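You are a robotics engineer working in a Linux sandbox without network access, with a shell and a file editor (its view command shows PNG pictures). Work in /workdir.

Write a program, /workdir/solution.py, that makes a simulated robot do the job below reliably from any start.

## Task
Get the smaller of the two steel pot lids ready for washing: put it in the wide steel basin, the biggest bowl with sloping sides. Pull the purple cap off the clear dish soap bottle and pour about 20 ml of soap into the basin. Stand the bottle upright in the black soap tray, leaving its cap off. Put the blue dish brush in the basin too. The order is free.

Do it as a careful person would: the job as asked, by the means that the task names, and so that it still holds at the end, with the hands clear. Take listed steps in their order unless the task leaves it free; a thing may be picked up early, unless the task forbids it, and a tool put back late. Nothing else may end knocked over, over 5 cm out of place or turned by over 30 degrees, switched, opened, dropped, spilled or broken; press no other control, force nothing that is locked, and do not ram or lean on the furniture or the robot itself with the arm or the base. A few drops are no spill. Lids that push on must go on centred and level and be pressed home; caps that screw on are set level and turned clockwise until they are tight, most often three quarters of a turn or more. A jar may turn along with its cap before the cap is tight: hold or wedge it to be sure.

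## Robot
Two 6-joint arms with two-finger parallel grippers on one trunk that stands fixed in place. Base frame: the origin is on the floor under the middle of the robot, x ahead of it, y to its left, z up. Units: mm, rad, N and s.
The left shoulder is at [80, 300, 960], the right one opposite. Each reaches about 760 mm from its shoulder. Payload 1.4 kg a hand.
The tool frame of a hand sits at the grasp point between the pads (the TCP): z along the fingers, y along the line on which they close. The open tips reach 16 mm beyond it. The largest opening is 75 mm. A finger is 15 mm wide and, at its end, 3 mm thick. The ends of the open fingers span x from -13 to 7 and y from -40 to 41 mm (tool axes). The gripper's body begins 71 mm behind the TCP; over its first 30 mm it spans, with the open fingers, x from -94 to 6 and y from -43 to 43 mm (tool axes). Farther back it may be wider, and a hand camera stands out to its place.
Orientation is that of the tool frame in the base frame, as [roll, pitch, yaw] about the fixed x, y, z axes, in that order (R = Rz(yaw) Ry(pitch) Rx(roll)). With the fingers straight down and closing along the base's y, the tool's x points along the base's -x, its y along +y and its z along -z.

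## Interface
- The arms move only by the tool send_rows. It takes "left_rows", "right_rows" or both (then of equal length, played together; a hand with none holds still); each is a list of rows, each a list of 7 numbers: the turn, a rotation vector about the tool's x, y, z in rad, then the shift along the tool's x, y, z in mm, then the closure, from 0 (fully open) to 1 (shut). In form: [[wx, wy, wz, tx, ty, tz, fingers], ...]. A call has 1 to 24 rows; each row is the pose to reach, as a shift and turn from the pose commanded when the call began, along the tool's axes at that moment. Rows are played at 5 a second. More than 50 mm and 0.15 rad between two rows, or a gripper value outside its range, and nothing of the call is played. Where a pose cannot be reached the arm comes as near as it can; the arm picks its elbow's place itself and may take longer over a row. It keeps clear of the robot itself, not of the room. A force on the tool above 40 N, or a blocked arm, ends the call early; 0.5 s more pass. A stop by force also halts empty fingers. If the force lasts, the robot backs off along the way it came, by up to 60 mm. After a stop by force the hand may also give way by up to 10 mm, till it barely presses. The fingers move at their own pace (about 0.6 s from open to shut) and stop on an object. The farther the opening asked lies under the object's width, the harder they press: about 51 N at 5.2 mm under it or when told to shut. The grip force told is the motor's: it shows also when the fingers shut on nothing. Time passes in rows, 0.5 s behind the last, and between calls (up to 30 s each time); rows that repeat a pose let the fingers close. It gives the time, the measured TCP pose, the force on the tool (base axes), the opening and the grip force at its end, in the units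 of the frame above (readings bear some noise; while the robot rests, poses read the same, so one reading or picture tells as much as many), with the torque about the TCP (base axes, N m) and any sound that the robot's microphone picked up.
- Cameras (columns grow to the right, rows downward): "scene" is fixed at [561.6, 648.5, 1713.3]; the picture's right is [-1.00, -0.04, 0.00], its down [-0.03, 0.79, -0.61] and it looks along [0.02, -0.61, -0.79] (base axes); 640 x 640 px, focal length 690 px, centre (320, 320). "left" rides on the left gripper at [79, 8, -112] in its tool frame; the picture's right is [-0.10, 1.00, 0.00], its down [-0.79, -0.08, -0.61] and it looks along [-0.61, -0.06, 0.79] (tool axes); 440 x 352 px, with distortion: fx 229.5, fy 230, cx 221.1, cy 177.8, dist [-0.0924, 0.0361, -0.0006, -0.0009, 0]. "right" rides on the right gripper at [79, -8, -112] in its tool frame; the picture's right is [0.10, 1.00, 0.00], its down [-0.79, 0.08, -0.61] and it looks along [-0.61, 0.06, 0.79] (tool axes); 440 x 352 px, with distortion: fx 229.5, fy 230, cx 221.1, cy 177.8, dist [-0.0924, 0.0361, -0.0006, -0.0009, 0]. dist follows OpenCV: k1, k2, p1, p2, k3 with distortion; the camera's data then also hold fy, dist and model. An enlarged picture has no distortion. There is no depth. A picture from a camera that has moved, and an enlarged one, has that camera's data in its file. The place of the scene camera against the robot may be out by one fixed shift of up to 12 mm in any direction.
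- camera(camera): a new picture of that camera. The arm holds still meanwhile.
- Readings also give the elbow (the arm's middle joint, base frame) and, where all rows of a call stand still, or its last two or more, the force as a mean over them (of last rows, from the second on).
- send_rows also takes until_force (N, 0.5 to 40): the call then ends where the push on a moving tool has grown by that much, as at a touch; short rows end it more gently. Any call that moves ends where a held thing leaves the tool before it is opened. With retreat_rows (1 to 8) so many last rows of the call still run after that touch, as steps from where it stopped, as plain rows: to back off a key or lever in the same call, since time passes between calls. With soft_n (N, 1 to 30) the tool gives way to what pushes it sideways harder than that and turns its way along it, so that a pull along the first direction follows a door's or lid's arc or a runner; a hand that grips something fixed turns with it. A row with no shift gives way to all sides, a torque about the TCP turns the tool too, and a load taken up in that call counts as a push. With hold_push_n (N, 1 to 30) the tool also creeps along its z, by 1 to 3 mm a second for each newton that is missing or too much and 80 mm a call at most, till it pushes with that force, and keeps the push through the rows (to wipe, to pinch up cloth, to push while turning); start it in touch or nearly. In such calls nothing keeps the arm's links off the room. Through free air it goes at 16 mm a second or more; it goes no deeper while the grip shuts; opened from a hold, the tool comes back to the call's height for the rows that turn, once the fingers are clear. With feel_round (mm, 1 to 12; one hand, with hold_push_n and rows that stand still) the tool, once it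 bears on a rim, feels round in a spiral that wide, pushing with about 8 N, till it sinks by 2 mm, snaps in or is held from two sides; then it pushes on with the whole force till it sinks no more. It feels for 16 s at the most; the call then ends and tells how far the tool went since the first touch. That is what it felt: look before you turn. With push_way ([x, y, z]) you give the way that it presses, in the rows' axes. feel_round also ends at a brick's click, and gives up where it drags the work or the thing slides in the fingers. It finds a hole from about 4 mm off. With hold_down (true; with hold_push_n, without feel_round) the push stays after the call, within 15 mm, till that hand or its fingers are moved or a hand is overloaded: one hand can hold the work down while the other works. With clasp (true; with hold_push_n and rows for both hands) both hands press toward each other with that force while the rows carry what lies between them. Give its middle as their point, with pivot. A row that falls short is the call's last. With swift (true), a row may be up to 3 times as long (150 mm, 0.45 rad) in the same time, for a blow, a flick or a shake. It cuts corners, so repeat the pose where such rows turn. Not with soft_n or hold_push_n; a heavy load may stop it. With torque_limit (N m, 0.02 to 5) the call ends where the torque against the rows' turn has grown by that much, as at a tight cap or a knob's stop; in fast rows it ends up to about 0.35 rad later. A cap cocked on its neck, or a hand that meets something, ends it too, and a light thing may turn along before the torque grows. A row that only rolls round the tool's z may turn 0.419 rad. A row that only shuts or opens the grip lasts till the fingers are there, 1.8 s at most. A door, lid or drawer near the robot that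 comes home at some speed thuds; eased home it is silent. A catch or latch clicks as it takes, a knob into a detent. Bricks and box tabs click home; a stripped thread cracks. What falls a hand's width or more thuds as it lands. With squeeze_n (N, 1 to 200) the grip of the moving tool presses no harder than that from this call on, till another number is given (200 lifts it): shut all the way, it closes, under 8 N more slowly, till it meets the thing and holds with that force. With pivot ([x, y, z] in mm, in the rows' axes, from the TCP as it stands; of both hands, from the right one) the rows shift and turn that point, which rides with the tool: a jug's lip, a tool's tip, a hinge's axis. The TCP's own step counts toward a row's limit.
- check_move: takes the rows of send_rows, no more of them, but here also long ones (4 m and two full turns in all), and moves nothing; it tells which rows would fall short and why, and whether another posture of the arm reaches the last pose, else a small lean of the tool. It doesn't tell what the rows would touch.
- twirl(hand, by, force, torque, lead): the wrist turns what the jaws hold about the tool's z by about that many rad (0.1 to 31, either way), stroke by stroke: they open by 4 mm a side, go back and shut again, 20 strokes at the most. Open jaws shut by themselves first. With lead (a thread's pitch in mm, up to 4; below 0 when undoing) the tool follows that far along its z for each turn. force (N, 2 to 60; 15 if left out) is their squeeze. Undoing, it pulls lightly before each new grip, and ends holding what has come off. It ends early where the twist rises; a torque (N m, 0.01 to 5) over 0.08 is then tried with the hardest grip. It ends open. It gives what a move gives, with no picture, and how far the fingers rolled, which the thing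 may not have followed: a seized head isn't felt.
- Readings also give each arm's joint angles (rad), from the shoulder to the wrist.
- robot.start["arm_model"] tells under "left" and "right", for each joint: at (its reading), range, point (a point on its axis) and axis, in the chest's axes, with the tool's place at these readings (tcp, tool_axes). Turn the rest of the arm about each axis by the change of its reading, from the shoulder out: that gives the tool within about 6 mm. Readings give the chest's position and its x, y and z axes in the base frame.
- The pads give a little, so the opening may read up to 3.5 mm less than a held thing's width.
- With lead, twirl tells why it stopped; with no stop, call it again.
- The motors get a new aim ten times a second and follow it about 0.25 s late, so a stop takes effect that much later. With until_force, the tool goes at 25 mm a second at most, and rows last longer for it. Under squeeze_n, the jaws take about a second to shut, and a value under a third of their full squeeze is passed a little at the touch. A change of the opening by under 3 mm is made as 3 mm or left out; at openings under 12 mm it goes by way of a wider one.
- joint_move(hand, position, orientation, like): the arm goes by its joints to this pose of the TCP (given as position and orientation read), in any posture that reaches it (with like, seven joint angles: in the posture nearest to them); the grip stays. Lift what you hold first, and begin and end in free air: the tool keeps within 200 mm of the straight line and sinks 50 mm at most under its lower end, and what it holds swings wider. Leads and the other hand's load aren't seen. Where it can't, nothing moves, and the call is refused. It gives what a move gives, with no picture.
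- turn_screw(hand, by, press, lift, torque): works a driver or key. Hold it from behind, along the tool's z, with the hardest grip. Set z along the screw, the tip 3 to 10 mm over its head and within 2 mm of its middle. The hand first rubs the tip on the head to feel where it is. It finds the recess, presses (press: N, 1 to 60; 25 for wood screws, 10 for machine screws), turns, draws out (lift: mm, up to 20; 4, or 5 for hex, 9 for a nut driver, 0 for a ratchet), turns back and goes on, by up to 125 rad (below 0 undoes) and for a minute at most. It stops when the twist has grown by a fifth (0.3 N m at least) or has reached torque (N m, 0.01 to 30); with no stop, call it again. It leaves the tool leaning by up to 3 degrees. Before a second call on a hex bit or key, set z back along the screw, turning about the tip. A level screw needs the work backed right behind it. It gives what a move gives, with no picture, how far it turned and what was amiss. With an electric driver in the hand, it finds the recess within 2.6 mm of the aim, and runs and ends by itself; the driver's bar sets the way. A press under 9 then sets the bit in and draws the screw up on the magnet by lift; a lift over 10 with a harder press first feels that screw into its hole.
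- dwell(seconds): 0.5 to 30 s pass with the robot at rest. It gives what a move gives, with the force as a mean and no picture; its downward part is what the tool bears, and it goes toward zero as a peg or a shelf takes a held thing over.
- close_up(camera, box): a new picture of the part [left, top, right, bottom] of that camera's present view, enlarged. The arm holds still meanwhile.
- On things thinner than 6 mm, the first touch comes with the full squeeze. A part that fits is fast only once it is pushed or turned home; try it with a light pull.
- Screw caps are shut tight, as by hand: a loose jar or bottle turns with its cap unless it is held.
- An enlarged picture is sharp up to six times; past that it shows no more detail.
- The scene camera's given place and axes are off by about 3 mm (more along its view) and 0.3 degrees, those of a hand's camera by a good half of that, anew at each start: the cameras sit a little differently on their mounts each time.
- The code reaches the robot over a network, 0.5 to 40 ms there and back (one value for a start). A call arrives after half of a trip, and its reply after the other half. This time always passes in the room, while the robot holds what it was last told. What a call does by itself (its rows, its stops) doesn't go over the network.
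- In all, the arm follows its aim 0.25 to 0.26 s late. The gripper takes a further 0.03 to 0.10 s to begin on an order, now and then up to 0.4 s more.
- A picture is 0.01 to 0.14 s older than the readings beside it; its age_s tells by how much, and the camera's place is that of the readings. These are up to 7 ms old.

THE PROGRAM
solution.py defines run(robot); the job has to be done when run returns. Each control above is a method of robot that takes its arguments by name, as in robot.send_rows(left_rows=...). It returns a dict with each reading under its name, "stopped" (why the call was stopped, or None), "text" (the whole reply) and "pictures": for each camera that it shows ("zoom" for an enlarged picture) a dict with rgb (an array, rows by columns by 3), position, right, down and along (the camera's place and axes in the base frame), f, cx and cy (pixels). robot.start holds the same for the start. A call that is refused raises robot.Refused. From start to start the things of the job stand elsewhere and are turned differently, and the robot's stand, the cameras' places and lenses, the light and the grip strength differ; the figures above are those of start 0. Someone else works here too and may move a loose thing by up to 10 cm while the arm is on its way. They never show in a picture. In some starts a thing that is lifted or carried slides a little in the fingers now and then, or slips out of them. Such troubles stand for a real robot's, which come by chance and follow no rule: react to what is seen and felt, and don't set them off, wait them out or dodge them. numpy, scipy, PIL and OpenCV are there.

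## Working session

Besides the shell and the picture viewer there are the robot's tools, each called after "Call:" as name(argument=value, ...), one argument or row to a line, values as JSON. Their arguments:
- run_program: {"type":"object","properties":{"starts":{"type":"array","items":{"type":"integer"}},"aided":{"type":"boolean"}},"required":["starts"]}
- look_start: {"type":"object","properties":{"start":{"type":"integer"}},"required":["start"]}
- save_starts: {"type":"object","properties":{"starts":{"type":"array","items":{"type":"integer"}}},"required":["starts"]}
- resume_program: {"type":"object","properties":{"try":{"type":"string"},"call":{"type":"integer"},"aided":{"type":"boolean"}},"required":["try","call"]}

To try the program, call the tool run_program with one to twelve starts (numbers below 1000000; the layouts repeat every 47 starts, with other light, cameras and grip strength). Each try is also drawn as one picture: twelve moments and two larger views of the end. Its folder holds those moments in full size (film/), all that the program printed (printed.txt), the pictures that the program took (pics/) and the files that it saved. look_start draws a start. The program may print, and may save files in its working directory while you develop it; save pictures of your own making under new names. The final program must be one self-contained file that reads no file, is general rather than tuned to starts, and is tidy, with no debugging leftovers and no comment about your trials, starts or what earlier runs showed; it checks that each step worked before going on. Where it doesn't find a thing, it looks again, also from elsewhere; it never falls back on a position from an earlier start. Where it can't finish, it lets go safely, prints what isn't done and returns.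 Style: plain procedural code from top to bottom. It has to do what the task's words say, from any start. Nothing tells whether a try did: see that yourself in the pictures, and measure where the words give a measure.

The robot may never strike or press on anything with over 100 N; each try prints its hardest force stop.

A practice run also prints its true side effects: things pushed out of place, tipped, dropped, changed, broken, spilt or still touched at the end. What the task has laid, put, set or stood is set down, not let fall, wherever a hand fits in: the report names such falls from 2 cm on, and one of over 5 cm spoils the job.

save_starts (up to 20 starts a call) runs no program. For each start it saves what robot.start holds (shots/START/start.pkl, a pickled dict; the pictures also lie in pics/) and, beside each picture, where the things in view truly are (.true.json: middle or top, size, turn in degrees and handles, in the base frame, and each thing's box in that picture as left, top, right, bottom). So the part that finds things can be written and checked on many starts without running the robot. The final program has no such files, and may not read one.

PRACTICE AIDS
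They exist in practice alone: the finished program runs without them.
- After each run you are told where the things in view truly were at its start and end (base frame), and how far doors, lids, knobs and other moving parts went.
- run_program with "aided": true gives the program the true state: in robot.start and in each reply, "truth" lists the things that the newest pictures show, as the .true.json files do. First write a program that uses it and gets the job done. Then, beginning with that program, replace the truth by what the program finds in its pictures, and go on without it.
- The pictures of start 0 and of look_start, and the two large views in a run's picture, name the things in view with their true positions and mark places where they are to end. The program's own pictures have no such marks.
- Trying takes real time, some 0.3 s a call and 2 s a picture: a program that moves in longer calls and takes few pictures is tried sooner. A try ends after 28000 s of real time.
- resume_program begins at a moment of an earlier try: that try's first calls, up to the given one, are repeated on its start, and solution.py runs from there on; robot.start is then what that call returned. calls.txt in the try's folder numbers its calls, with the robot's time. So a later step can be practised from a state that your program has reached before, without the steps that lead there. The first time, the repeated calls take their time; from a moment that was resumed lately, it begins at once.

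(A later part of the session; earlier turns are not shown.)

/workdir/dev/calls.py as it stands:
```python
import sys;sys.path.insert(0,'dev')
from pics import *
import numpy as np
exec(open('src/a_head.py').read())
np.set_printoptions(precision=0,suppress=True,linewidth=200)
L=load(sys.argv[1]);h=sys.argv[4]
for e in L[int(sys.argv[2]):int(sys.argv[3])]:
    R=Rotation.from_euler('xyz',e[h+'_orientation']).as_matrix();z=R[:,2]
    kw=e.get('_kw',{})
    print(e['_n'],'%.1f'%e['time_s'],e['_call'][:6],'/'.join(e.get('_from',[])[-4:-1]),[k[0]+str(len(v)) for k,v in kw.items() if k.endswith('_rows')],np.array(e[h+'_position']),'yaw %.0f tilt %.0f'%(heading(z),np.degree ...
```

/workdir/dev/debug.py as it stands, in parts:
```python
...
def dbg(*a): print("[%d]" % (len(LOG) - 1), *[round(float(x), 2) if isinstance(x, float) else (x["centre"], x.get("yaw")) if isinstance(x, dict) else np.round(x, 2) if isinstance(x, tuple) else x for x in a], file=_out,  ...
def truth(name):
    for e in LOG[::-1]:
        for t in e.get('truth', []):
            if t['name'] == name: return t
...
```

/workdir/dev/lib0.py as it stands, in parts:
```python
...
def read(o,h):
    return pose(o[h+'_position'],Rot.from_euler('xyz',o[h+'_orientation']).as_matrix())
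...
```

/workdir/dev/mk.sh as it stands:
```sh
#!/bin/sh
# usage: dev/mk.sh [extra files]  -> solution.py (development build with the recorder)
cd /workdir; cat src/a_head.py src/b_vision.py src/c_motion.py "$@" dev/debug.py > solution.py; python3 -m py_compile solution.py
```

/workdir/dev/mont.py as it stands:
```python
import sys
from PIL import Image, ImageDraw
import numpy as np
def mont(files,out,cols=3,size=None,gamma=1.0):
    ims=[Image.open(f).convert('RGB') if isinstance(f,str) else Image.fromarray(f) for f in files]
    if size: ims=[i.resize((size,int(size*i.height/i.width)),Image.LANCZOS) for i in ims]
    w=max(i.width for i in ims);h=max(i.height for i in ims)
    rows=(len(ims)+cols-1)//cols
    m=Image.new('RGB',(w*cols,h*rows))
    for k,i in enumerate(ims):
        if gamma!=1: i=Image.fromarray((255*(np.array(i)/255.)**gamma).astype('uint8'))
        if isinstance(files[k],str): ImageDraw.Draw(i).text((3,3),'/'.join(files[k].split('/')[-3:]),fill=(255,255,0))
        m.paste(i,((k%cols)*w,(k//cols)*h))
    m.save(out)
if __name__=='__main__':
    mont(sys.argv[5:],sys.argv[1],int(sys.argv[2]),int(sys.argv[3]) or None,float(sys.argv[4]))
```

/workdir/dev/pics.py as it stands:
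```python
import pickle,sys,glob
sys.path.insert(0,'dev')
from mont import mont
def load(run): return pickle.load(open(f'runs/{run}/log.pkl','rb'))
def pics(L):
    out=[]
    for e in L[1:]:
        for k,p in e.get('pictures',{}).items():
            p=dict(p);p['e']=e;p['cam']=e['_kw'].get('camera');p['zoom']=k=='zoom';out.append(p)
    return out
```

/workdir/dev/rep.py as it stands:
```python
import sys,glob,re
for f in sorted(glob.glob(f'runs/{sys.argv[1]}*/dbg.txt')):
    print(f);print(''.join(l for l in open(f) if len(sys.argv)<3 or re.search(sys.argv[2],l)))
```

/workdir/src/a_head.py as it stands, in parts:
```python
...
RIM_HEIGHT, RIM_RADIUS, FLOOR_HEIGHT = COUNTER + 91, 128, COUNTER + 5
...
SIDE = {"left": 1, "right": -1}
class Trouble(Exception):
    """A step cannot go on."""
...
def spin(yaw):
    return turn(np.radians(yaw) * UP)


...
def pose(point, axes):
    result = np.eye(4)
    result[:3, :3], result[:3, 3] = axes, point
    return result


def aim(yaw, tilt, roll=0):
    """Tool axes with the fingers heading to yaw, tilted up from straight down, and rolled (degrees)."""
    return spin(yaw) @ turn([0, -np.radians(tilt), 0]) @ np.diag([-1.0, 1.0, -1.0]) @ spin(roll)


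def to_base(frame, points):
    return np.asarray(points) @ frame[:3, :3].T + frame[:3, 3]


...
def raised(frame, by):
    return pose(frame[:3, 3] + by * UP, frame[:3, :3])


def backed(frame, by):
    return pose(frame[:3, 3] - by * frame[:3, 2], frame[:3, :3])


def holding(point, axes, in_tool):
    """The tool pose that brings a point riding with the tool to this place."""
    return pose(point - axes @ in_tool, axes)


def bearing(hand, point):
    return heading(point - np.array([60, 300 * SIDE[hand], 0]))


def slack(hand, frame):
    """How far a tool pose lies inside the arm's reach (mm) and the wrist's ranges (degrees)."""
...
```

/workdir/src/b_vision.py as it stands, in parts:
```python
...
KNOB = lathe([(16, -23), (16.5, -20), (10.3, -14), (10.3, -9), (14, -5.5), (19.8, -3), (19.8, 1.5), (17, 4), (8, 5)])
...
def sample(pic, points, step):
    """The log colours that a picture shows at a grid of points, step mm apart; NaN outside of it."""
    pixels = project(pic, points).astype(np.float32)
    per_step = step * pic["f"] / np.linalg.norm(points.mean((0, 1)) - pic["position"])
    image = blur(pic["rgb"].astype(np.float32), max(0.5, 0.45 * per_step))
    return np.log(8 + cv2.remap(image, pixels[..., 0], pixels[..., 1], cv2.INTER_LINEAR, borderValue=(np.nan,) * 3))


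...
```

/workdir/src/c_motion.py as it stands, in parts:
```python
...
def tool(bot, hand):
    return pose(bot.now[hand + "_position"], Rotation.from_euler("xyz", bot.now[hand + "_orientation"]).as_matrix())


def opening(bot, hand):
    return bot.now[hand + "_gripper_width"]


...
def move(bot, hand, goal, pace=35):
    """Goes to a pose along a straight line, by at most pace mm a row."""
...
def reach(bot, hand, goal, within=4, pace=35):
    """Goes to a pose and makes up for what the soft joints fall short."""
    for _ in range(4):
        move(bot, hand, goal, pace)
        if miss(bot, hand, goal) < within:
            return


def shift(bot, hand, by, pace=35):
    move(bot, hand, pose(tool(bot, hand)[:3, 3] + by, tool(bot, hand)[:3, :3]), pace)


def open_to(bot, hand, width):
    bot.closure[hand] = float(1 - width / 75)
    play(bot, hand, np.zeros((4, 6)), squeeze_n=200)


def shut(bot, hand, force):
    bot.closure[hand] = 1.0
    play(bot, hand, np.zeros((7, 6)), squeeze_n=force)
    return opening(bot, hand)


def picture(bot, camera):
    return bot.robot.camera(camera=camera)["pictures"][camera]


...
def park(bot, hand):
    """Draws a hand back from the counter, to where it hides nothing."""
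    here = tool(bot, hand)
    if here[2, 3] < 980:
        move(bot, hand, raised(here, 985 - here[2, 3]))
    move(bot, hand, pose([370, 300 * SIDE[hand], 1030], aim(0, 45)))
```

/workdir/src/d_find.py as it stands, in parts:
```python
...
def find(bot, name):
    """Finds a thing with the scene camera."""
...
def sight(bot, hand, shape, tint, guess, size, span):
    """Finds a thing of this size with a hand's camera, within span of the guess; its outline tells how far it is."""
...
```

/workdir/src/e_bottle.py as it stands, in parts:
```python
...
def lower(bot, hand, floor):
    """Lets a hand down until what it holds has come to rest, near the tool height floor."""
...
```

View /workdir/view/a.png

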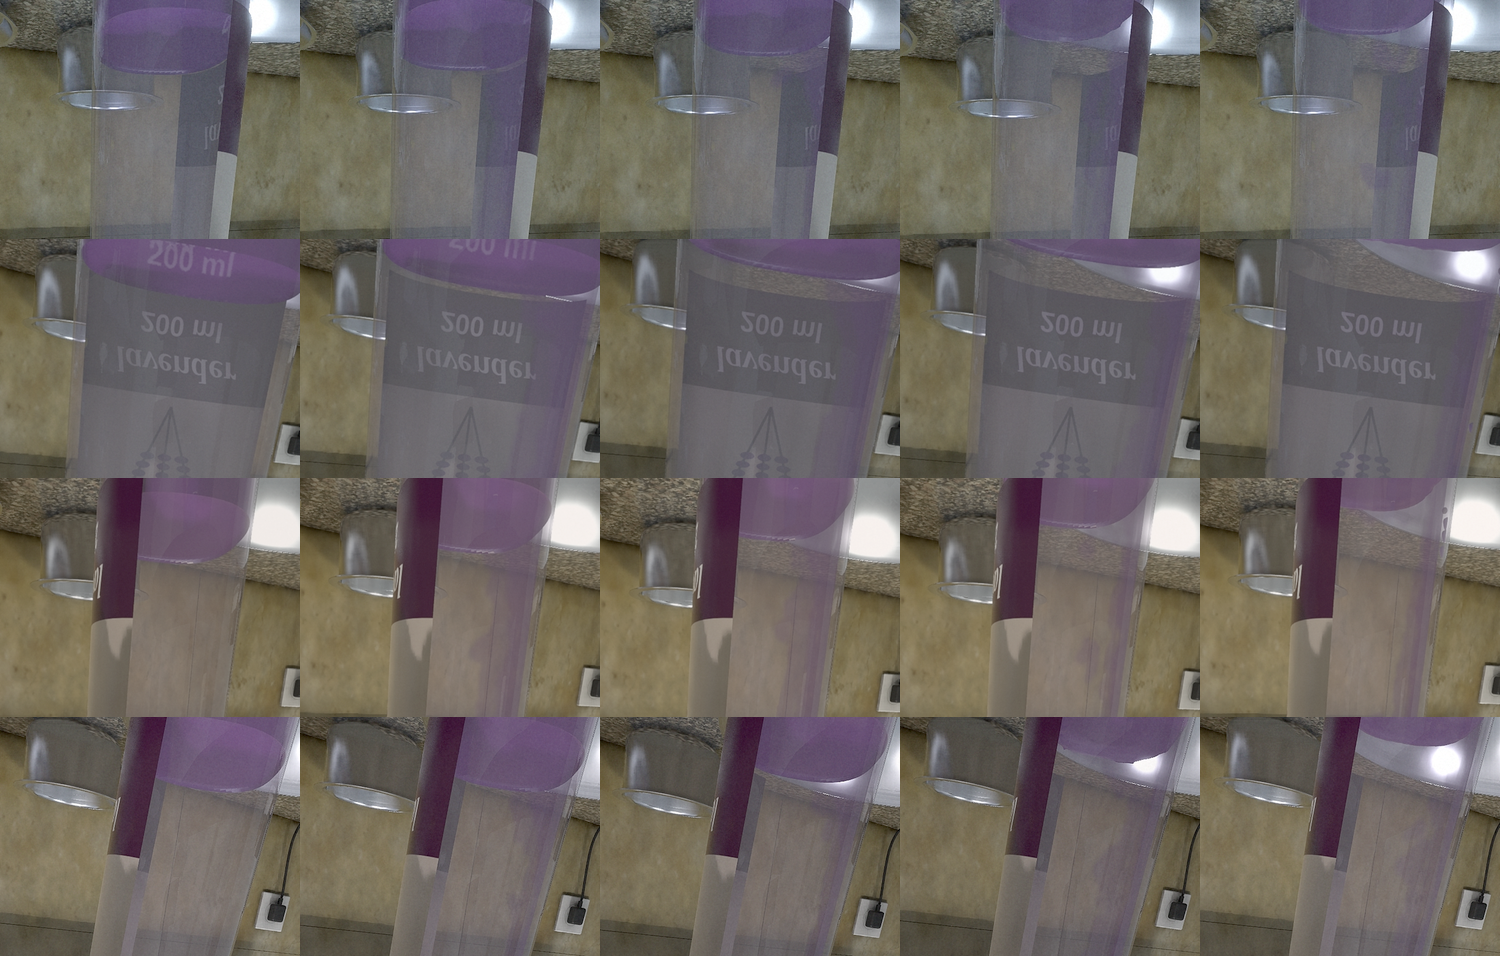

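```bash
cd /workdir; cat > dev/t13.py <<'E'
import sys;sys.path.insert(0,'dev')
from pics import *
exec(open('src/a_head.py').read());exec(open('src/b_vision.py').read())
np.set_printoptions(precision=1,suppress=True,linewidth=200)
ims=[]
BT=72
for r in ['016_start0','016_start11','016_start22','016_start35']:
    L=load(r)
    P=[p for p in pics(L) if p['zoom'] and p['cam']=='right' and 'pour' in p['e']['_from']]
    out=[]
    for p in P:
        e=p['e'];T=pose(e['right_position'],Rotation.from_euler('xyz',e['right_orientation']).as_matrix())
        B=T[:3,:3]@aim(0,BT).T
        far=7+(20 if '11' in r else 30)
        y,z=np.meshgrid(np.arange(-40,40,.25),np.arange(-50,-100,-.25))
        G=np.dstack([np.full(y.shape,far),y,z])@B.T+T[:3,3]
        c=sample(p,G,.25)
        ims.append(np.nan_to_num(np.exp(c)-8).clip(0,255).astype('uint8'))
        s=(c[...,0]+c[...,2])/2-c[...,1]
        prof=np.nanmedian(s[:,130:190],1);prof=np.where(np.isfinite(prof),prof,np.nan)
        d=np.nan_to_num(np.convolve(prof,np.r_[np.ones(8),-np.ones(8)]/8,'same'))
        d[:10]=0;d[-10:]=0
        out.append((z[d.argmax(),0],d.max()))
    out=np.array(out);print(r,out[:,0],(out[0,0]-out[:,0])*2.1,np.round(out[:,1]*100))
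mont([ims[9*k+i] for k in range(4) for i in (0,2,4,6,8)],'view/a.png',5,260,0.7)
E
python3 dev/t13.py 2>&1 | grep -v Warn; python3 dev/rep.py 016 'pour|turn'
```

```text
  prof=np.nanmedian(s[:,130:190],1);prof=np.where(np.isfinite(prof),prof,np.nan)
016_start0 [-78.5 -79.8 -79.8 -84.5 -83.8 -89.2 -88.2 -94.2 -90.5] [ 0.   2.6  2.6 12.6 11.  22.6 20.5 33.1 25.2] [16. 16. 16. 15. 16. 11. 11. 13. 14.]
016_start11 [-82.2 -84.2 -84.2 -90.8 -89.  -93.5 -92.2 -96.  -96.2] [ 0.   4.2  4.2 17.9 14.2 23.6 21.  28.9 29.4] [20. 23. 23. 19. 21. 19. 21. 15. 14.]
016_start22 [-75.  -80.8 -78.5 -82.8 -82.8 -86.  -86.2 -93.2 -91.5] [ 0.  12.1  7.4 16.3 16.3 23.1 23.6 38.3 34.6] [19. 19. 17. 17. 17. 15. 16. 12. 14.]
016_start35 [-81.2 -81.2 -81.2 -84.  -84.  -91.8 -90.8 -97.2 -95.2] [ 0.   0.   0.   5.8  5.8 22.1 19.9 33.6 29.4] [22. 23. 21. 23. 23. 20. 15. 16. 19.]
runs/016_start0/dbg.txt
[9] turn [ 0.8  7.  24.1] ([650.0, -120.0, 942.0], 180.0)
[78] pour 99 98.96 [0.  1.6 3.7 3.8] 97
[85] poured 2.8
[96] pour 102 102.12 [ 2.9  7.9 12.4 12.4] 100
[105] poured 11.13
[116] pour 105 104.95 [11.1 14.6 18.5 18.5] 103
[123] poured 19.42
[137] pour 108 107.21 [18.9 19.  19.  19. ] 104
[143] poured 18.97

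runs/016_start11/dbg.txt
[9] turn [  0.9 -94.   21. ] ([705.0, -111.0, 942.0], 89.0)
[75] pour 99 98.54 [0.  2.5 4.8 4.8] 99
[82] poured 3.9
[93] pour 102 101.84 [ 4.2  9.  11.1 11.2] 103
[99] poured 14.53
[110] pour 105 104.81 [17.8 19.6 21.6 21.7] 106
[117] poured 20.28
[128] pour 108 107.49 [20.1 20.1 20.1 20.1] 108
[134] poured 20.21

runs/016_start22/dbg.txt
[9] turn [ 0.6 -8.  24.1] ([657.0, -55.0, 942.0], -9.0)
[69] pour 99 99.01 [2.6 6.9 9.1 9.4] 98
[75] poured 5.55
[87] pour 102 101.63 [ 7.1 12.  16.1 16.4] 100
[94] poured 18.34
[105] pour 105 104.62 [18.4 23.3 28.1 28.1] 103
[114] poured 21.26
[125] pour 108 107.71 [21.9 21.9 21.8 21.8] 106
[131] poured 21.24

runs/016_start24/dbg.txt
[9] turn [  0.7 -19.   24.1] ([639.0, -59.0, 942.0], -19.0)

runs/016_start33/dbg.txt
[9] turn [ 0.8  8.  21. ] ([708.0, -114.0, 942.0], -167.0)

runs/016_start35/dbg.txt
[9] turn [ 0.9  4.  21. ] ([655.0, -43.0, 942.0], 10.0)
[72] pour 99 99.27 [0. 0. 0. 0.] 96
[81] poured 0.19
[95] pour 102 101.49 [0.5 2.4 5.1 5.1] 98
[104] poured 9.13
[116] pour 105 104.68 [ 8.   9.  12.8 12.8] 102
[122] poured 13.74
[133] pour 108 107.97 [12.8 15.2 18.8 18.9] 105
[139] poured 16.99
```

View /workdir/view/a.png

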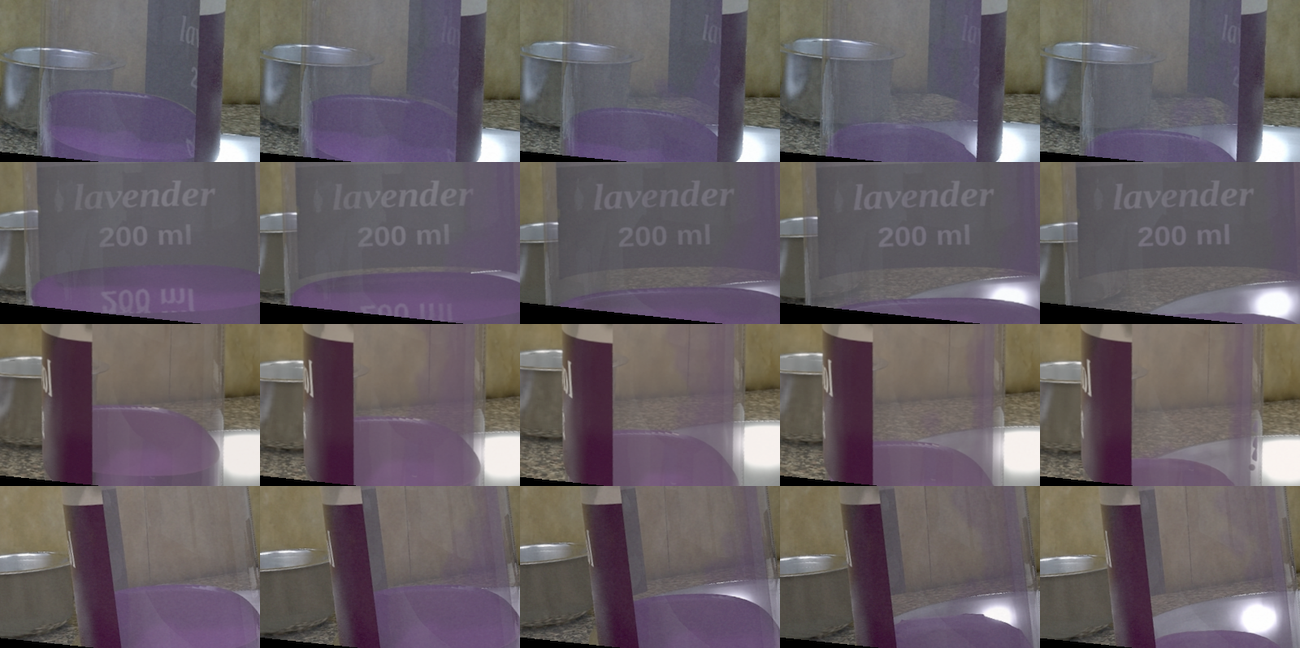

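```bash
cd /workdir
cat > dev/t14.py <<'E'
import json
exec(open('src/a_head.py').read())
for s in range(47):
    T={t['name']:t for t in json.load(open(f'shots/{s}/pics/000_scene.true.json'))['things']}
    def c(n): return np.array(T[n]['centre']) if n in T else None
    lid,bas,br,bo=c('small steel lid'),c('steel basin'),c('dish brush'),c('dish soap bottle')
    def least(hand,p,it,yaw=None):
        for th in range(20,91):
            if slack(hand,holding(p,aim(bearing(hand,p) if yaw is None else yaw,th),np.array(it)))>=6: return th
        return 99
    if lid is None: print(s,'no lid');continue
    k=np.r_[lid[:2],908];b=np.r_[bas[:2],925]
    print(s,'edge~%d'%(br[0]-135),'lid',lid[:2],least('left',k,[-3,0,8]),least('left',k,[-3,0,24]),'basin',bas[:2],least('left',b,[-3,0,8]),least('right',b,[-3,0,8]),'brush',br[:2],T['dish brush']['yaw'],'bottle',bo[:2]-br[:2])
E
python3 dev/t14.py
```

```text
0 edge~535 lid [653. 311.] 32 32 basin [690.  60.] 52 65 brush [ 670. -180.] -180.0 bottle [-20.  60.]
1 edge~485 lid [671. 386.] 37 36 basin [640.  60.] 41 54 brush [ 620. -180.] -180.0 bottle [-21.  79.]
2 edge~535 lid [641. 351.] 30 30 basin [690. 110.] 48 74 brush [ 670. -130.] -180.0 bottle [-20.  60.]
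3 edge~585 lid [772. 392.] 62 59 basin [740. 110.] 60 99 brush [ 720. -130.] -180.0 bottle [-20.  60.]
4 edge~585 lid [723. 447.] 52 49 basin [740. 110.] 60 99 brush [ 720. -130.] -180.0 bottle [-66.  69.]
5 edge~535 lid [729. 377.] 50 48 basin [690. 110.] 48 74 brush [ 670. -130.] -180.0 bottle [-20.  60.]
6 edge~485 lid [628. 419.] 30 29 basin [640. 110.] 37 61 brush [ 620. -130.] -180.0 bottle [23. 66.]
7 edge~535 lid [723. 396.] 49 47 basin [690. 160.] 45 99 brush [670. -80.] -180.0 bottle [-20.  60.]
8 edge~535 lid [697. 457.] 46 44 basin [690. 110.] 48 74 brush [ 670. -130.] -180.0 bottle [-78.  67.]
9 edge~535 lid [660. 388.] 35 34 basin [690. 110.] 48 74 brush [ 670. -130.] -180.0 bottle [-20.  60.]
10 edge~535 lid [645. 393.] 32 32 basin [690.  60.] 52 65 brush [ 670. -180.] -180.0 bottle [-63.  70.]
11 edge~535 lid [682. 379.] 40 38 basin [673.  83.] 46 64 brush [ 670. -180.] -180.0 bottle [35. 69.]
12 edge~535 lid [793. 391.] 68 64 basin [690. 160.] 45 99 brush [670. -80.] -180.0 bottle [-13.  64.]
13 edge~585 lid [810. 334.] 73 68 basin [740.  60.] 64 83 brush [ 720. -180.] -180.0 bottle [-20.  60.]
14 edge~485 lid [682. 385.] 40 39 basin [640. 110.] 37 61 brush [ 620. -130.] -180.0 bottle [-20.  60.]
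15 edge~535 lid [760. 315.] 57 54 basin [690.  60.] 52 65 brush [ 670. -180.] -180.0 bottle [-22.  70.]
16 edge~535 lid [741. 401.] 54 52 basin [690. 110.] 48 74 brush [ 670. -130.] -180.0 bottle [-37.  72.]
17 edge~535 lid [745. 323.] 53 51 basin [690.  60.] 52 65 brush [ 670. -180.] -180.0 bottle [-73.  68.]
18 edge~535 lid [661. 435.] 37 36 basin [690. 110.] 48 74 brush [ 670. -130.] -180.0 bottle [18. 68.]
19 edge~485 lid [611. 520.] 32 32 basin [640. 160.] 35 70 brush [620. -80.] -180.0 bottle [-20.  60.]
20 edge~535 lid [777. 367.] 63 59 basin [690. 110.] 48 74 brush [ 670. -130.] -180.0 bottle [-29.  66.]
21 edge~535 lid [659. 466.] 38 37 basin [690. 160.] 45 99 brush [670. -80.] -180.0 bottle [-70.  75.]
22 edge~485 lid [618. 408.] 27 27 basin [640. 110.] 37 61 brush [ 620. -130.] -180.0 bottle [37. 75.]
23 edge~535 lid [773. 299.] 60 57 basin [690.  60.] 52 65 brush [ 670. -180.] -180.0 bottle [-20.  60.]
24 edge~535 lid [628. 422.] 30 29 basin [720. 179.] 51 99 brush [ 670. -130.] -180.0 bottle [-31.  71.]
25 edge~535 lid [785. 341.] 64 61 basin [690. 110.] 48 74 brush [ 670. -130.] -180.0 bottle [-42.  66.]
26 edge~485 lid [672. 404.] 38 37 basin [640. 110.] 37 61 brush [ 620. -130.] -180.0 bottle [-20.  60.]
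27 edge~585 lid [712. 361.] 46 44 basin [740. 110.] 60 99 brush [ 720. -130.] -180.0 bottle [-20.  60.]
28 edge~535 lid [699. 423.] 45 43 basin [690. 110.] 48 74 brush [ 670. -130.] -180.0 bottle [-13.  70.]
29 edge~485 lid [679. 367.] 39 38 basin [640.  60.] 41 54 brush [ 620. -180.] -180.0 bottle [-30.  72.]
30 edge~535 lid [727. 367.] 49 48 basin [690. 110.] 48 74 brush [ 670. -130.] -180.0 bottle [-47.  70.]
31 edge~535 lid [631. 392.] 29 29 basin [690. 110.] 48 74 brush [ 670. -130.] -180.0 bottle [26. 70.]
32 edge~535 lid [673. 438.] 40 39 basin [690. 160.] 45 99 brush [670. -80.] -180.0 bottle [-20.  60.]
33 edge~535 lid [657. 422.] 36 35 basin [690.  60.] 52 65 brush [ 670. -180.] -180.0 bottle [38. 66.]
34 edge~535 lid [621. 442.] 29 29 basin [690. 110.] 48 74 brush [ 670. -130.] -180.0 bottle [-20.  60.]
35 edge~585 lid [680. 432.] 41 40 basin [755. 154.] 61 99 brush [ 720. -130.] -180.0 bottle [-65.  87.]
36 edge~535 lid [699. 364.] 43 42 basin [690. 110.] 48 74 brush [ 670. -130.] -180.0 bottle [-20.  60.]
37 edge~585 lid [785. 397.] 66 62 basin [740. 110.] 60 99 brush [ 720. -130.] -180.0 bottle [-20.  60.]
38 edge~585 lid [691. 456.] 45 43 basin [712. 102.] 53 81 brush [ 720. -130.] -180.0 bottle [-20.  60.]
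39 edge~485 lid [603. 368.] 23 23 basin [640. 110.] 37 61 brush [ 620. -130.] -180.0 bottle [-20.  60.]
40 edge~545 lid [657. 339.] 33 33 basin [690.  60.] 52 65 brush [ 680. -180.] 180.0 bottle [-14.  62.]
41 edge~535 lid [646. 441.] 34 34 basin [647. 173.] 35 75 brush [670. -80.] -180.0 bottle [-61.  78.]
42 edge~535 lid [667. 343.] 36 35 basin [690.  60.] 52 65 brush [ 670. -180.] -180.0 bottle [-20.  60.]
43 edge~535 lid [780. 374.] 64 60 basin [690. 110.] 48 74 brush [ 670. -130.] -180.0 bottle [50. 60.]
44 edge~535 lid [650. 430.] 35 34 basin [690. 160.] 45 99 brush [670. -80.] -180.0 bottle [ 4. 66.]
45 edge~535 lid [693. 367.] 42 40 basin [690. 110.] 48 74 brush [ 670. -130.] -180.0 bottle [-21.  66.]
46 edge~485 lid [659. 410.] 36 35 basin [640. 110.] 37 61 brush [ 620. -130.] -180.0 bottle [-20.  60.]
```

```bash
cd /workdir; cat dev/x1.py | head -60; ls runs/005_start3/pics | head -50; cat dev/e3.py | head -50
```

```text
def run(robot):
    bot = SimpleNamespace(robot=robot, now=robot.start, closure={"left": 0.0, "right": 0.0})
    bot.first = {hand: tool(bot, hand) for hand in SIDE}
    for hand in SIDE: park(bot, hand)
    pic = picture(bot, "scene")
    cap = spot_cap(pic); basin = spot_basin(pic)
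    h = "right"
    # tray from the hand
    reach(bot, h, pose([450, -280, 1060], aim(0, 35)), 10); picture(bot, h)
    T = pose(cap.at + [-150, -10, 15], aim(5, 45)); dbg('slack', slack(h, T))
    reach(bot, h, T, 10); picture(bot, h)
    z = close_up(bot, h, cap.at - [0, 0, 75], 110)
    z = close_up(bot, h, cap.at - [0, 0, 135], 55)
    at, fit = match(z := close_up(bot, h, cap.at, 60), CAP, purple, cap.at, 45, 0.6, np.linspace(0.85, 1.15, 7))
    dbg(cap.at, at, fit, truth('bottle cap')['centre'])
    yaw = wrap(truth('dish soap bottle')['yaw'], 90)
    for back in (90, 60, 40):
        T = pose(at + spin(yaw) @ [-back, 0, -59], aim(yaw, 68)); reach(bot, h, T)
        at, fit = match(close_up(bot, h, at, 35), CAP, purple, at, 20, 0.5, np.linspace(0.88, 1.12, 7))
        dbg(back, at, fit, slack(h, T))
    picture(bot, h)
    # the basin from the left hand
    h = "left"; b = bearing(h, basin.at)
    for roll in (110, -110):
        T = pose(basin.at + spin(b) @ [-130, 0, 170], aim(b, 60, roll)); dbg('slack', slack(h, T))
        move(bot, h, pose(T[:3, 3], aim(b, 60, 0))); reach(bot, h, T, 10); picture(bot, h)
000_left.json
000_left.png
000_right.json
000_right.png
000_scene.json
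000_scene.png
001_zoom.json
001_zoom.png
002_zoom.json
002_zoom.png
003_zoom.json
003_zoom.png
004_zoom.json
004_zoom.png
005_zoom.json
005_zoom.png
006_zoom.json
006_zoom.png
def say(s,h):
    o=S.o;print(s,o['time_s'],o[h+'_position'],'F',o[h+'_wrist_force'],'w',o[h+'_gripper_width'],o[h+'_gripper_force'],[ (k,v) for k,v in o.items() if 'sound' in k or 'heard' in k])
def tr(o,names):
    for t in o['truth']:
        if t['name'] in names: print('   ',{k:v for k,v in t.items() if k in('name','centre','tilt','yaw')})
def run(robot):
    init(robot)
    T={t['name']:t for t in robot.start['truth']}
    p=robot.start['pictures']['scene']
    bot=np.array(T['dish soap bottle']['centre']);bas=np.array(T['steel basin']['centre'])
    h='right'
    move(h,pose([430,-300,980],aim(0,15)))
    yaw=(T['dish soap bottle']['yaw']+90)%180-90
    R=aim(yaw,68);G=np.r_[bot[:2],950]-3*R[:,2]
    S.grip[h]=0.15
    move(h,pose(G-150*R[:,2],R));move(h,pose(G-70*R[:,2],R));move(h,pose(G-70*R[:,2],R));cam(h)
    move(h,pose(G,R),step=12);say('at',h);cam(h)
    grip(h,1,8,squeeze_n=30);say('grip',h);cam(h)
    move(h,pose(G+[0,0,60],R),step=12);say('lift',h);cam(h);zoom(h,[110,0,330,176])
    U=np.array([520,-20,1020.]);Ru=aim(70,68)
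    move(h,pose(U,Ru),step=20);move(h,pose(U,Ru));say('uncap',h)
    tr(S.robot.camera(camera='scene'),['bottle cap','dish soap bottle'])
    h='left';C=U+3*Ru[:,2]+[0,0,66];Rl=aim(-70,62)
    move(h,pose([400,300,980],aim(0,15)))
    S.grip[h]=0.25
    move(h,pose(C-130*Rl[:,2],Rl));move(h,pose(C-60*Rl[:,2],Rl));move(h,pose(C-60*Rl[:,2],Rl));cam(h)
    move(h,pose(C-3*Rl[:,2],Rl),step=10);say('at cap',h);cam(h);cam('right')
    grip(h,1,8,squeeze_n=40);say('grip',h);cam(h)
    for k in range(1,7):
        move(h,pose(read(S.o,h)[:3,3]+[0,0,8],Rl),step=4);say('pull',h);say('    ','right')
    print(S.o['text'])
    cam(h);cam('right');tr(S.robot.camera(camera='scene'),['bottle cap','dish soap bottle'])
    move(h,pose(C+[0,0,50]-100*Rl[:,2],Rl))
    move(h,pose([500,300,1080],aim(0,50)))
    save()
```

```bash
cd /workdir; cat > src/f_lid.py <<'E'


# ---------------------------------------------------------------- the lid

KNOB_IN_HAND = np.array([-4, 0, 4])
FINGERTIPS = np.array([0, 0, 16])


def steepest(hand, point, in_tool, tilts):
    """The first of these tilts with which a hand reaches a point, else the last."""
    return next((tilt for tilt in tilts if slack(hand, holding(point, aim(bearing(hand, point), tilt), in_tool)) > 8), tilts[-1])


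def drag_lid(bot, knob):
    """Draws the lid nearer with the fingertips on its rim; the camera is rolled aside to clear the counter."""
    yaw = bearing("left", knob)
    rim = knob + spin(yaw) @ [-72, 0, -40]
    axes = aim(yaw, steepest("left", rim, FINGERTIPS, range(45, 63)), 70)
    open_to(bot, "left", 0)
    goal = holding(rim, axes, FINGERTIPS)
    reach(bot, "left", raised(goal, 40), 4)
    picture(bot, "left"); picture(bot, "scene")
    lower(bot, "left", goal[2, 3])
    picture(bot, "left"); picture(bot, "scene")
    for _ in range(4):
        shift(bot, "left", spin(yaw) @ [-20, 0, -6], 7)
        picture(bot, "scene")
        dbg("drag", tool(bot, "left")[:3, 3], bot.now["left_wrist_force"], truth("small steel lid"))
    shift(bot, "left", [0, 0, 60])


def take_lid(bot):
    basin = find(bot, "basin").at
    for _ in range(3):
        seen = find(bot, "lid").at
        yaw = bearing("left", seen)
        reach(bot, "left", pose(seen + spin(yaw) @ [-110, 0, 75], aim(yaw, 48)), 12)
        knob = sight(bot, "left", KNOB, dark, seen, 25, 45)
        tilt = max(steepest("left", knob, KNOB_IN_HAND, range(45, 80)), steepest("left", basin + spin(bearing("left", basin)) @ [-8, 0, -23], KNOB_IN_HAND, range(38, 53)) + 7)
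        dbg("tilt", tilt, truth("small steel lid"))
        if tilt <= 60:
            break
        drag_lid(bot, knob)
        park(bot, "left")
    axes = aim(yaw, tilt)
    open_to(bot, "left", 75)
    for back in (75, 35):
        reach(bot, "left", backed(holding(knob, axes, KNOB_IN_HAND), back), 5, 25)
        knob = sight(bot, "left", KNOB, dark, knob, 25, 20)
    reach(bot, "left", holding(knob, axes, KNOB_IN_HAND), 3, 12)
    picture(bot, "left")
    width = shut(bot, "left", 30)
    dbg("knob width", width)
    if not 34 < width < 42:
        raise Trouble("the lid is not in the hand")
    grip = tool(bot, "left")
    lid = SimpleNamespace(width=shut(bot, "left", 200), tilt=tilt, offset=to_base(grip, KNOB_IN_HAND) - seen)
    picture(bot, "left")
    move(bot, "left", raised(grip, 70), 12)
    move(bot, "left", raised(backed(grip, 20), 125), 20)
    picture(bot, "left")
    dbg("lid", lid.width, opening(bot, "left"), lid.offset)
    return lid, basin


def put_lid(bot, lid, basin):
    yaw = bearing("left", basin)
    knob = np.r_[basin[:2], FLOOR_HEIGHT + 60] + spin(yaw) @ [-8, 0, 0] + lid.offset
    goal = holding(knob, aim(yaw, lid.tilt - 7), KNOB_IN_HAND)
    move(bot, "left", raised(goal, 115), 25)
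    reach(bot, "left", raised(goal, 100), 4, 20)
    picture(bot, "scene"); picture(bot, "left")
    dbg("hover", truth("small steel lid"), truth("steel basin"))
    lower(bot, "left", goal[2, 3])
    picture(bot, "scene"); picture(bot, "left")
    dbg("down", truth("small steel lid"), (truth("small steel lid") or {}).get("tilt"), truth("steel basin"))
    open_to(bot, "left", 70)
    move(bot, "left", raised(tool(bot, "left"), 85), 15)
    picture(bot, "scene")
    dbg("left", truth("small steel lid"), (truth("small steel lid") or {}).get("tilt"), truth("steel basin"))
    park(bot, "left")
E
cat > dev/x4.py <<'E'


def run(robot):
    bot = SimpleNamespace(robot=robot, now=robot.start, closure={"left": 0.0, "right": 0.0})
    bot.first = {hand: tool(bot, hand) for hand in SIDE}
    for hand in SIDE: park(bot, hand)
    put_lid(bot, *take_lid(bot))
E
dev/mk.sh src/d_find.py src/e_bottle.py src/f_lid.py dev/x4.py; python3 - <<'E'
exec(open('/workdir/src/a_head.py').read())
print(aim(0,55,70)@[79,0,-112])
E
```

```text
[-107.24282986   74.23571704   42.1074074 ]
```

Call:
run_program(
  starts=[0,13],
  aided=true,
)

```text
start 0: the program ran to its end; ended at 31 s after 31 calls; force stops 0; side effects: none; picture: runs/018_start0/film.png
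truly, at the start (base frame, mm): small steel lid middle [653.0, 311.0, 887.0], turned -163.0 degrees; steel basin middle [690.0, 60.0, 905.0], turned -180.0 degrees; dish soap bottle middle [650.0, -120.0, 942.0], turned 180.0 degrees; black soap tray top [670.0, -320.0, 863.0], turned 180.0 degrees; dish brush middle [670.0, -180.0, 880.0], turned -180.0 degrees; soap tray middle [675.0, -319.0, 877.0], turned 180.0 degrees; scouring pad middle [696.0, -329.0, 870.0]; bottle cap middle [650.0, -120.0, 1015.0], turned 180.0 degrees
truly, at the end (base frame, mm): small steel lid middle [691.0, 229.0, 935.0], turned 154.0 degrees; steel basin middle [690.0, 60.0, 905.0], turned -180.0 degrees; dish soap bottle middle [650.0, -120.0, 942.0], turned 180.0 degrees; black soap tray top [670.0, -320.0, 863.0], turned 180.0 degrees; dish brush middle [670.0, -180.0, 880.0], turned -180.0 degrees; bottle cap middle [650.0, -120.0, 1015.0], turned 180.0 degrees; teaspoon middle [895.0, -75.0, 867.0], turned 174.0 degrees; soap tray middle [675.0, -319.0, 877.0], turned 180.0 degrees; teaspoon middle [900.0, -120.0, 867.0], turned -170.0 degrees; scouring pad middle [696.0, -329.0, 870.0]; lentil bowl middle [900.0, 525.0, 880.0], turned 180.0 degrees
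truly, parts that move: kettle switch turns from 0 (shut) to 14 (open) degrees: 0 at the start, 0 to 0 on the way, 0 at the end
  [31] STOP stopped in row 7 (left hand): the held thing left the tool; the commanded pose is now the measured one
 ~~~~^^^^^^^^^^^^
  File "solution.py", line 715, in run
    put_lid(bot, *take_lid(bot))
    ~~~~~~~^^^^^^^^^^^^^^^^^^^^^
  File "solution.py", line 701, in put_lid
    lower(bot, "left", goal[2, 3])
    ~~~~~^^^^^^^^^^^^^^^^^^^^^^^^^
  File "solution.py", line 550, in lower
    reach(bot, hand, goal, 4, 15)
    ~~~~~^^^^^^^^^^^^^^^^^^^^^^^^
  File "solution.py", line 379, in reach
    move(bot, hand, goal, pace)
    ~~~~^^^^^^^^^^^^^^^^^^^^^^^
  File "solution.py", line 365, in move
    play(bot, hand, [whole * k / count for k in range(1, min(count, 24) + 1)])
    ~~~~^^^^^^^^^^^^^^^^^^^^^^^^^^^^^^^^^^^^^^^^^^^^^^^^^^^^^^^^^^^^^^^^^^^^^^
  File "solution.py", line 356, in play
    raise Trouble(f"the {hand} arm stopped: {bot.now['stopped']}")
<run_path>.Trouble: the left arm stopped: stopped in row 7 (left hand): the held thing left the tool; the commanded pose is now the measured one

start 13: the program ran to its end; ended at 9 s after 8 calls; force stops 0; side effects: none; picture: runs/018_start13/film.png
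truly, at the start (base frame, mm): small steel lid middle [810.0, 334.0, 887.0], turned -105.0 degrees; steel basin middle [740.0, 60.0, 905.0], turned -180.0 degrees; dish soap bottle middle [700.0, -120.0, 942.0], turned 180.0 degrees; black soap tray top [720.0, -320.0, 863.0], turned 180.0 degrees; dish brush middle [720.0, -180.0, 880.0], turned -180.0 degrees; soap tray middle [725.0, -319.0, 877.0], turned 180.0 degrees; scouring pad middle [746.0, -329.0, 870.0]; bottle cap middle [700.0, -120.0, 1015.0], turned 180.0 degrees
truly, at the end (base frame, mm): small steel lid middle [810.0, 334.0, 887.0], turned -105.0 degrees; steel basin middle [740.0, 60.0, 905.0], turned -180.0 degrees; dish soap bottle middle [700.0, -120.0, 942.0], turned 180.0 degrees; black soap tray top [720.0, -320.0, 863.0], turned 180.0 degrees; dish brush middle [720.0, -180.0, 880.0], turned -180.0 degrees; lentil bowl middle [950.0, 525.0, 880.0], turned 180.0 degrees; bottle cap middle [700.0, -120.0, 1015.0], turned 180.0 degrees; kitchen scale middle [750.0, 680.0, 869.0], turned -90.0 degrees; soap tray middle [725.0, -319.0, 877.0], turned 180.0 degrees; scouring pad middle [746.0, -329.0, 870.0]
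Traceback (most recent call last):
  File "solution.py", line 748, in run
    try: _run(Spy(robot))
         ~~~~^^^^^^^^^^^^
  File "solution.py", line 715, in run
    put_lid(bot, *take_lid(bot))
                  ~~~~~~~~^^^^^
  File "solution.py", line 665, in take_lid
    knob = sight(bot, "left", KNOB, dark, seen, 25, 45)
  File "solution.py", line 447, in sight
    raise Trouble("a thing is not where it was")
<run_path>.Trouble: a thing is not where it was
```

```bash
cd /workdir; python3 dev/rep.py 018; python3 dev/calls.py 018_start0 5 40 left; cat > dev/v.py <<'E'
import sys;sys.path.insert(0,'dev')
from pics import *
# usage: v.py cols size gamma run:n,n,n run:...
ims=[]
for a in sys.argv[4:]:
    r,ns=a.split(':')
    for n in ns.split(','):
        f=glob.glob(f'runs/{r}/pics/{int(n):03d}_*.png') or glob.glob(f'runs/{r}/pics/*.png')[:0]
        ims+=f
mont(ims,'view/a.png',int(sys.argv[1]),int(sys.argv[2]) or None,float(sys.argv[3]))
E
ls runs/018_start0/pics/*.png runs/018_start13/pics/*.png | xargs -n1 basename | tr '\n' ' '
```

```text
runs/018_start0/dbg.txt
[5] find basin [692.  56. 951.] 0 0.88
[6] find lid [652.6 309.  908. ] 0 0.74
[8] sight [655.  314.2 900.6] [ 2.3  5.2 -7.4] 0.6
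[8] tilt 59 ([653.0, 311.0, 887.0], -163.0)
[12] sight [660.5 312.7 901.1] [ 5.5 -1.5  0.5] 0.49
[14] sight [689.8 309.8 900.4] [29.4 -2.9 -0.7] 0.47
[18] knob width 35.8
[23] lid 35.6 35.6 [37.8  0.6 -7.8]
[30] hover ([663.0, 175.0, 1033.0], -176.0) ([690.0, 60.0, 905.0], -180.0)

runs/018_start13/dbg.txt
[5] find basin [740.  58. 951.] 0 0.88
[6] find lid [810.9 329.5 908. ] 0 0.73
[8] sight [750.7 332.7 899.7] [-60.2   3.2  -8.3] 0.39

5 6.1 camera run/take_lid/find [] [ 370.  300. 1038.] yaw -0 tilt 46 w 75.0 g 0.1 F [1. 0. 2.] 
6 6.1 camera run/take_lid/find [] [ 370.  300. 1038.] yaw -0 tilt 46 w 75.0 g 0.1 F [1. 0. 2.] 
7 8.3 send_r take_lid/reach/move ['l6'] [537. 306. 984.] yaw 1 tilt 47 w 75.0 g 0.0 F [-7. -0. -3.] 
8 8.3 close_ run/take_lid/sight [] [537. 306. 984.] yaw 1 tilt 47 w 75.0 g 0.0 F [-7. -0. -3.] 
9 9.7 send_r run/take_lid/open_to ['l4'] [538. 306. 984.] yaw 1 tilt 48 w 75.0 g 0.0 F [-5. -1. -1.] 
10 10.8 send_r take_lid/reach/move ['l3'] [591. 313. 944.] yaw 1 tilt 60 w 75.0 g 0.0 F [-2. -1.  2.] 
11 11.7 send_r take_lid/reach/move ['l1'] [586. 313. 936.] yaw 1 tilt 59 w 75.0 g 0.0 F [-0. -2.  1.] 
12 11.7 close_ run/take_lid/sight [] [586. 313. 936.] yaw 1 tilt 59 w 75.0 g 0.0 F [-0. -2.  1.] 
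13 12.7 send_r take_lid/reach/move ['l2'] [622. 313. 917.] yaw 1 tilt 59 w 75.0 g 0.0 F [-8. -1. -1.] 
14 12.7 close_ run/take_lid/sight [] [622. 313. 917.] yaw 1 tilt 59 w 75.0 g 0.0 F [-8. -1. -1.] 
15 14.6 send_r take_lid/reach/move ['l6'] [685. 312. 901.] yaw 1 tilt 59 w 75.0 g 0.1 F [-10.  -0.  -0.] 
16 15.3 send_r take_lid/reach/move ['l1'] [685. 310. 899.] yaw 1 tilt 59 w 75.0 g 0.1 F [-5.  0.  0.] 
17 15.3 camera run/run/take_lid [] [685. 310. 899.] yaw 1 tilt 59 w 75.0 g 0.1 F [-5.  0.  0.] 
18 18.7 send_r run/take_lid/shut ['l7'] [685. 310. 899.] yaw 1 tilt 59 w 35.8 g 28.4 F [-3. -0.  1.] 
19 20.6 send_r run/take_lid/shut ['l7'] [685. 310. 899.] yaw 1 tilt 59 w 35.6 g 50.4 F [-4. -0.  1.] 
20 20.6 camera run/run/take_lid [] [685. 310. 899.] yaw 1 tilt 59 w 35.6 g 50.4 F [-4. -0.  1.] 
21 22.4 send_r run/take_lid/move ['l6'] [680. 310. 940.] yaw 1 tilt 56 w 35.6 g 49.8 F [-7. -1. -4.] 
22 23.9 send_r run/take_lid/move ['l5'] [ 668.  309. 1034.] yaw 1 tilt 59 w 35.6 g 50.1 F [-0.  0. -4.] 
23 23.9 camera run/run/take_lid [] [ 668.  309. 1034.] yaw 1 tilt 59 w 35.6 g 50.1 F [-0.  0. -4.] 
24 25.6 send_r run/put_lid/move ['l11'] [ 693.  182. 1055.] yaw -10 tilt 57 w 35.6 g 50.1 F [-2.  1. -1.] 
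25 26.3 send_r put_lid/reach/move ['l7'] [ 691.  173. 1042.] yaw -11 tilt 56 w 35.6 g 50.9 F [ 2. -0.  0.] 
26 27.1 send_r put_lid/reach/move ['l6'] [ 690.  170. 1043.] yaw -11 tilt 56 w 35.6 g 50.1 F [-4.  1. -1.] 
27 27.8 send_r put_lid/reach/move ['l6'] [ 691.  167. 1044.] yaw -11 tilt 56 w 35.6 g 50.4 F [-3.  2. -1.] 
28 28.5 send_r put_lid/reach/move ['l6'] [ 691.  166. 1044.] yaw -11 tilt 57 w 35.6 g 50.1 F [-2.  1.  1.] 
29 28.5 camera run/run/put_lid [] [ 691.  166. 1044.] yaw -11 tilt 57 w 35.6 g 50.1 F [-2.  1.  1.] 
30 28.5 camera run/run/put_lid [] [ 691.  166. 1044.] yaw -11 tilt 57 w 35.6 g 50.1 F [-2.  1.  1.] 
31 31.1 send_r lower/reach/move ['l8'] [706. 171. 980.] yaw -10 tilt 62 w 0.0 g 39.4 F [ 0. -0. -0.] stopped in row 7 (left hand): the held thing left the tool; 
000_left.png 000_right.png 000_scene.png 006_scene.png 007_scene.png 009_zoom.png 014_zoom.png 016_zoom.png 019_left.png 023_left.png 027_left.png 033_scene.png 034_left.png 000_left.png 000_right.png 000_scene.png 006_scene.png 007_scene.png 009_zoom.png 
```

```bash
cd /workdir; python3 - <<'E'
import sys;sys.path.insert(0,'dev')
from pics import *
L=load('018_start0')
for n in (24,25,28): print(L[n]['text'][:900]); print(L[n]['_kw']['left_rows'][-1]); print()
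print([ (j['range']) for j in L[0]['arm_model']['left']['joints']] if 'joints' in L[0]['arm_model']['left'] else L[0]['arm_model']['left'])
E
python3 dev/v.py 4 360 0.7 018_start0:9,14,16,19,23,27,33 018_start13:9
```

```text
time_s: 25.6
left_position: [692.6, 182.0, 1055.0]
left_orientation: [3.131, 1.002, 2.955]
left_wrist_force: [-2.3, 1.2, -1.2]
left_torque: [-0.05, -0.09, 0.0]
left_gripper_width: 35.6
left_gripper_force: 50.1
left_joint angles: [0.187, 1.007, 0.0, 0.305, 0.827, 1.583, 0.0]
left_elbow: [299.0, 255.0, 1101.1]
left hand out of reach, approached as far as the arm can: row 6 (row 6: the arm is stretched; short by 6.0 mm and 0.017 rad)
right_position: [370.5, -300.1, 1035.9]
right_orientation: [-3.135, 0.796, -3.138]
right_wrist_force: [2.9, 0.6, 2.0]
right_torque: [0.02, 0.02, 0.0]
right_gripper_width: 75.0
right_gripper_force: 0.0
right_joint angles: [0.003, -0.393, 0.0, 2.079, 0.658, 1.578, 0.0]
right_elbow: [-21.0, -299.9, 1203.9]
left joints allow a turn about the tool's z of: [0.524, -0.524]
chest position: [-0.1, 0.0, 960.0]
chest axes: [[1.0, 0.0, 0.0], [0.0, 1.0, 0.0], [0.0, 0.0, 1.0
[0.31965508901698286, 0.12292585843137592, 0.21952673027568384, -20.280151377990478, -248.39805952780213, 39.39361922656702, 1.0]

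time_s: 26.3
left_position: [690.9, 173.0, 1042.1]
left_orientation: [3.123, 0.976, 2.93]
left_wrist_force: [2.3, -0.3, 0.1]
left_torque: [-0.08, 0.08, 0.01]
left_gripper_width: 35.6
left_gripper_force: 50.9
left_joint angles: [0.202, 1.011, 0.0, 0.335, 0.82, 1.585, -0.003]
left_elbow: [299.2, 250.8, 1100.0]
left hand out of reach, approached as far as the arm can: row 1 (row 1: the arm is stretched; short by 10.0 mm and 0.017 rad)
right_position: [370.5, -300.0, 1035.8]
right_orientation: [-3.135, 0.796, -3.138]
right_wrist_force: [2.7, 0.0, 1.7]
right_torque: [0.0, 0.1, -0.04]
right_gripper_width: 75.0
right_gripper_force: 0.1
right_joint angles: [0.003, -0.393, 0.0, 2.079, 0.658, 1.578, 0.0]
right_elbow: [-21.0, -299.9, 1203.9]
left joints allow a turn about the tool's z of: [2.094, -2.094]
chest position: [-0.1, 0.0, 960.0]
chest axes: [[1.0, 0.0, 0.0], [0.0, 1.0, 0.0], [0.0, 0.0, 1.
[0.15905659775185152, 0.09362303238232791, 0.10562223207403022, 7.481584286983889, -114.50957882435048, 58.6227898604442, 1.0]

time_s: 28.5
left_position: [691.0, 165.7, 1044.5]
left_orientation: [3.121, 0.986, 2.917]
left_wrist_force: [-2.2, 0.9, 0.7]
left_torque: [-0.05, -0.06, -0.01]
left_gripper_width: 35.6
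left_gripper_force: 50.1
left_joint angles: [0.213, 1.021, 0.0, 0.312, 0.822, 1.581, -0.007]
left_elbow: [299.9, 247.9, 1098.0]
left hand out of reach, approached as far as the arm can: row 1 (row 1: the arm is stretched; short by 17.0 mm and 0.035 rad)
right_position: [370.4, -300.1, 1035.8]
right_orientation: [-3.135, 0.796, -3.138]
right_wrist_force: [0.8, 1.1, 0.6]
right_torque: [-0.02, 0.02, -0.03]
right_gripper_width: 75.0
right_gripper_force: 0.1
right_joint angles: [0.003, -0.393, 0.0, 2.079, 0.658, 1.578, 0.0]
right_elbow: [-21.0, -299.9, 1203.9]
left joints allow a turn about the tool's z of: [2.094, -2.094]
chest position: [-0.1, 0.0, 960.0]
chest axes: [[1.0, 0.0, 0.0], [0.0, 1.0, 0.0], [0.0, 
[0.1407486136913827, 0.07551176766365397, 0.08955652282238241, -3.2278399076849382, -98.74312930366983, 53.74994674871002, 1.0]

{'at': [0.00576, 0.46373, 0.0, 1.62333, 1.05313, 1.56486, -0.00454], 'range': [[-2.58309, 3.01942], [-1.53589, 2.05949], [0.0, 0.0], [0.03491, 3.05433], [-1.53589, 1.53589], [0.03491, 3.10669], [-2.05949, 2.05949]], 'point': [[60.0, 300.0, -40.9], [80.0, 299.9, 0.0], [80.0, 299.9, 0.0], [198.1, 299.2, 236.1], [440.8, 297.8, 167.3], [480.4, 297.6, 93.4], [440.9, 297.6, 58.0]], 'axis': [[0.0, 0.0, -1.0], [0.0058, 1.0, 0.0], [0.0, 0.0, 0.0], [0.0058, 1.0, 0.0], [0.0058, 1.0, 0.0], [1.0, -0.0058, 0.0013], [-0.0013, 0.0059, 1.0]], 'slides': [False, False, False, False, False, False, False], 'tcp': [397.1, 297.3, -73.0], 'tool_axes': [[-0.9999, 0.0102, -0.0013], [0.0102, 0.9999, -0.0059], [0.0013, -0.0059, -1.0]]}
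```

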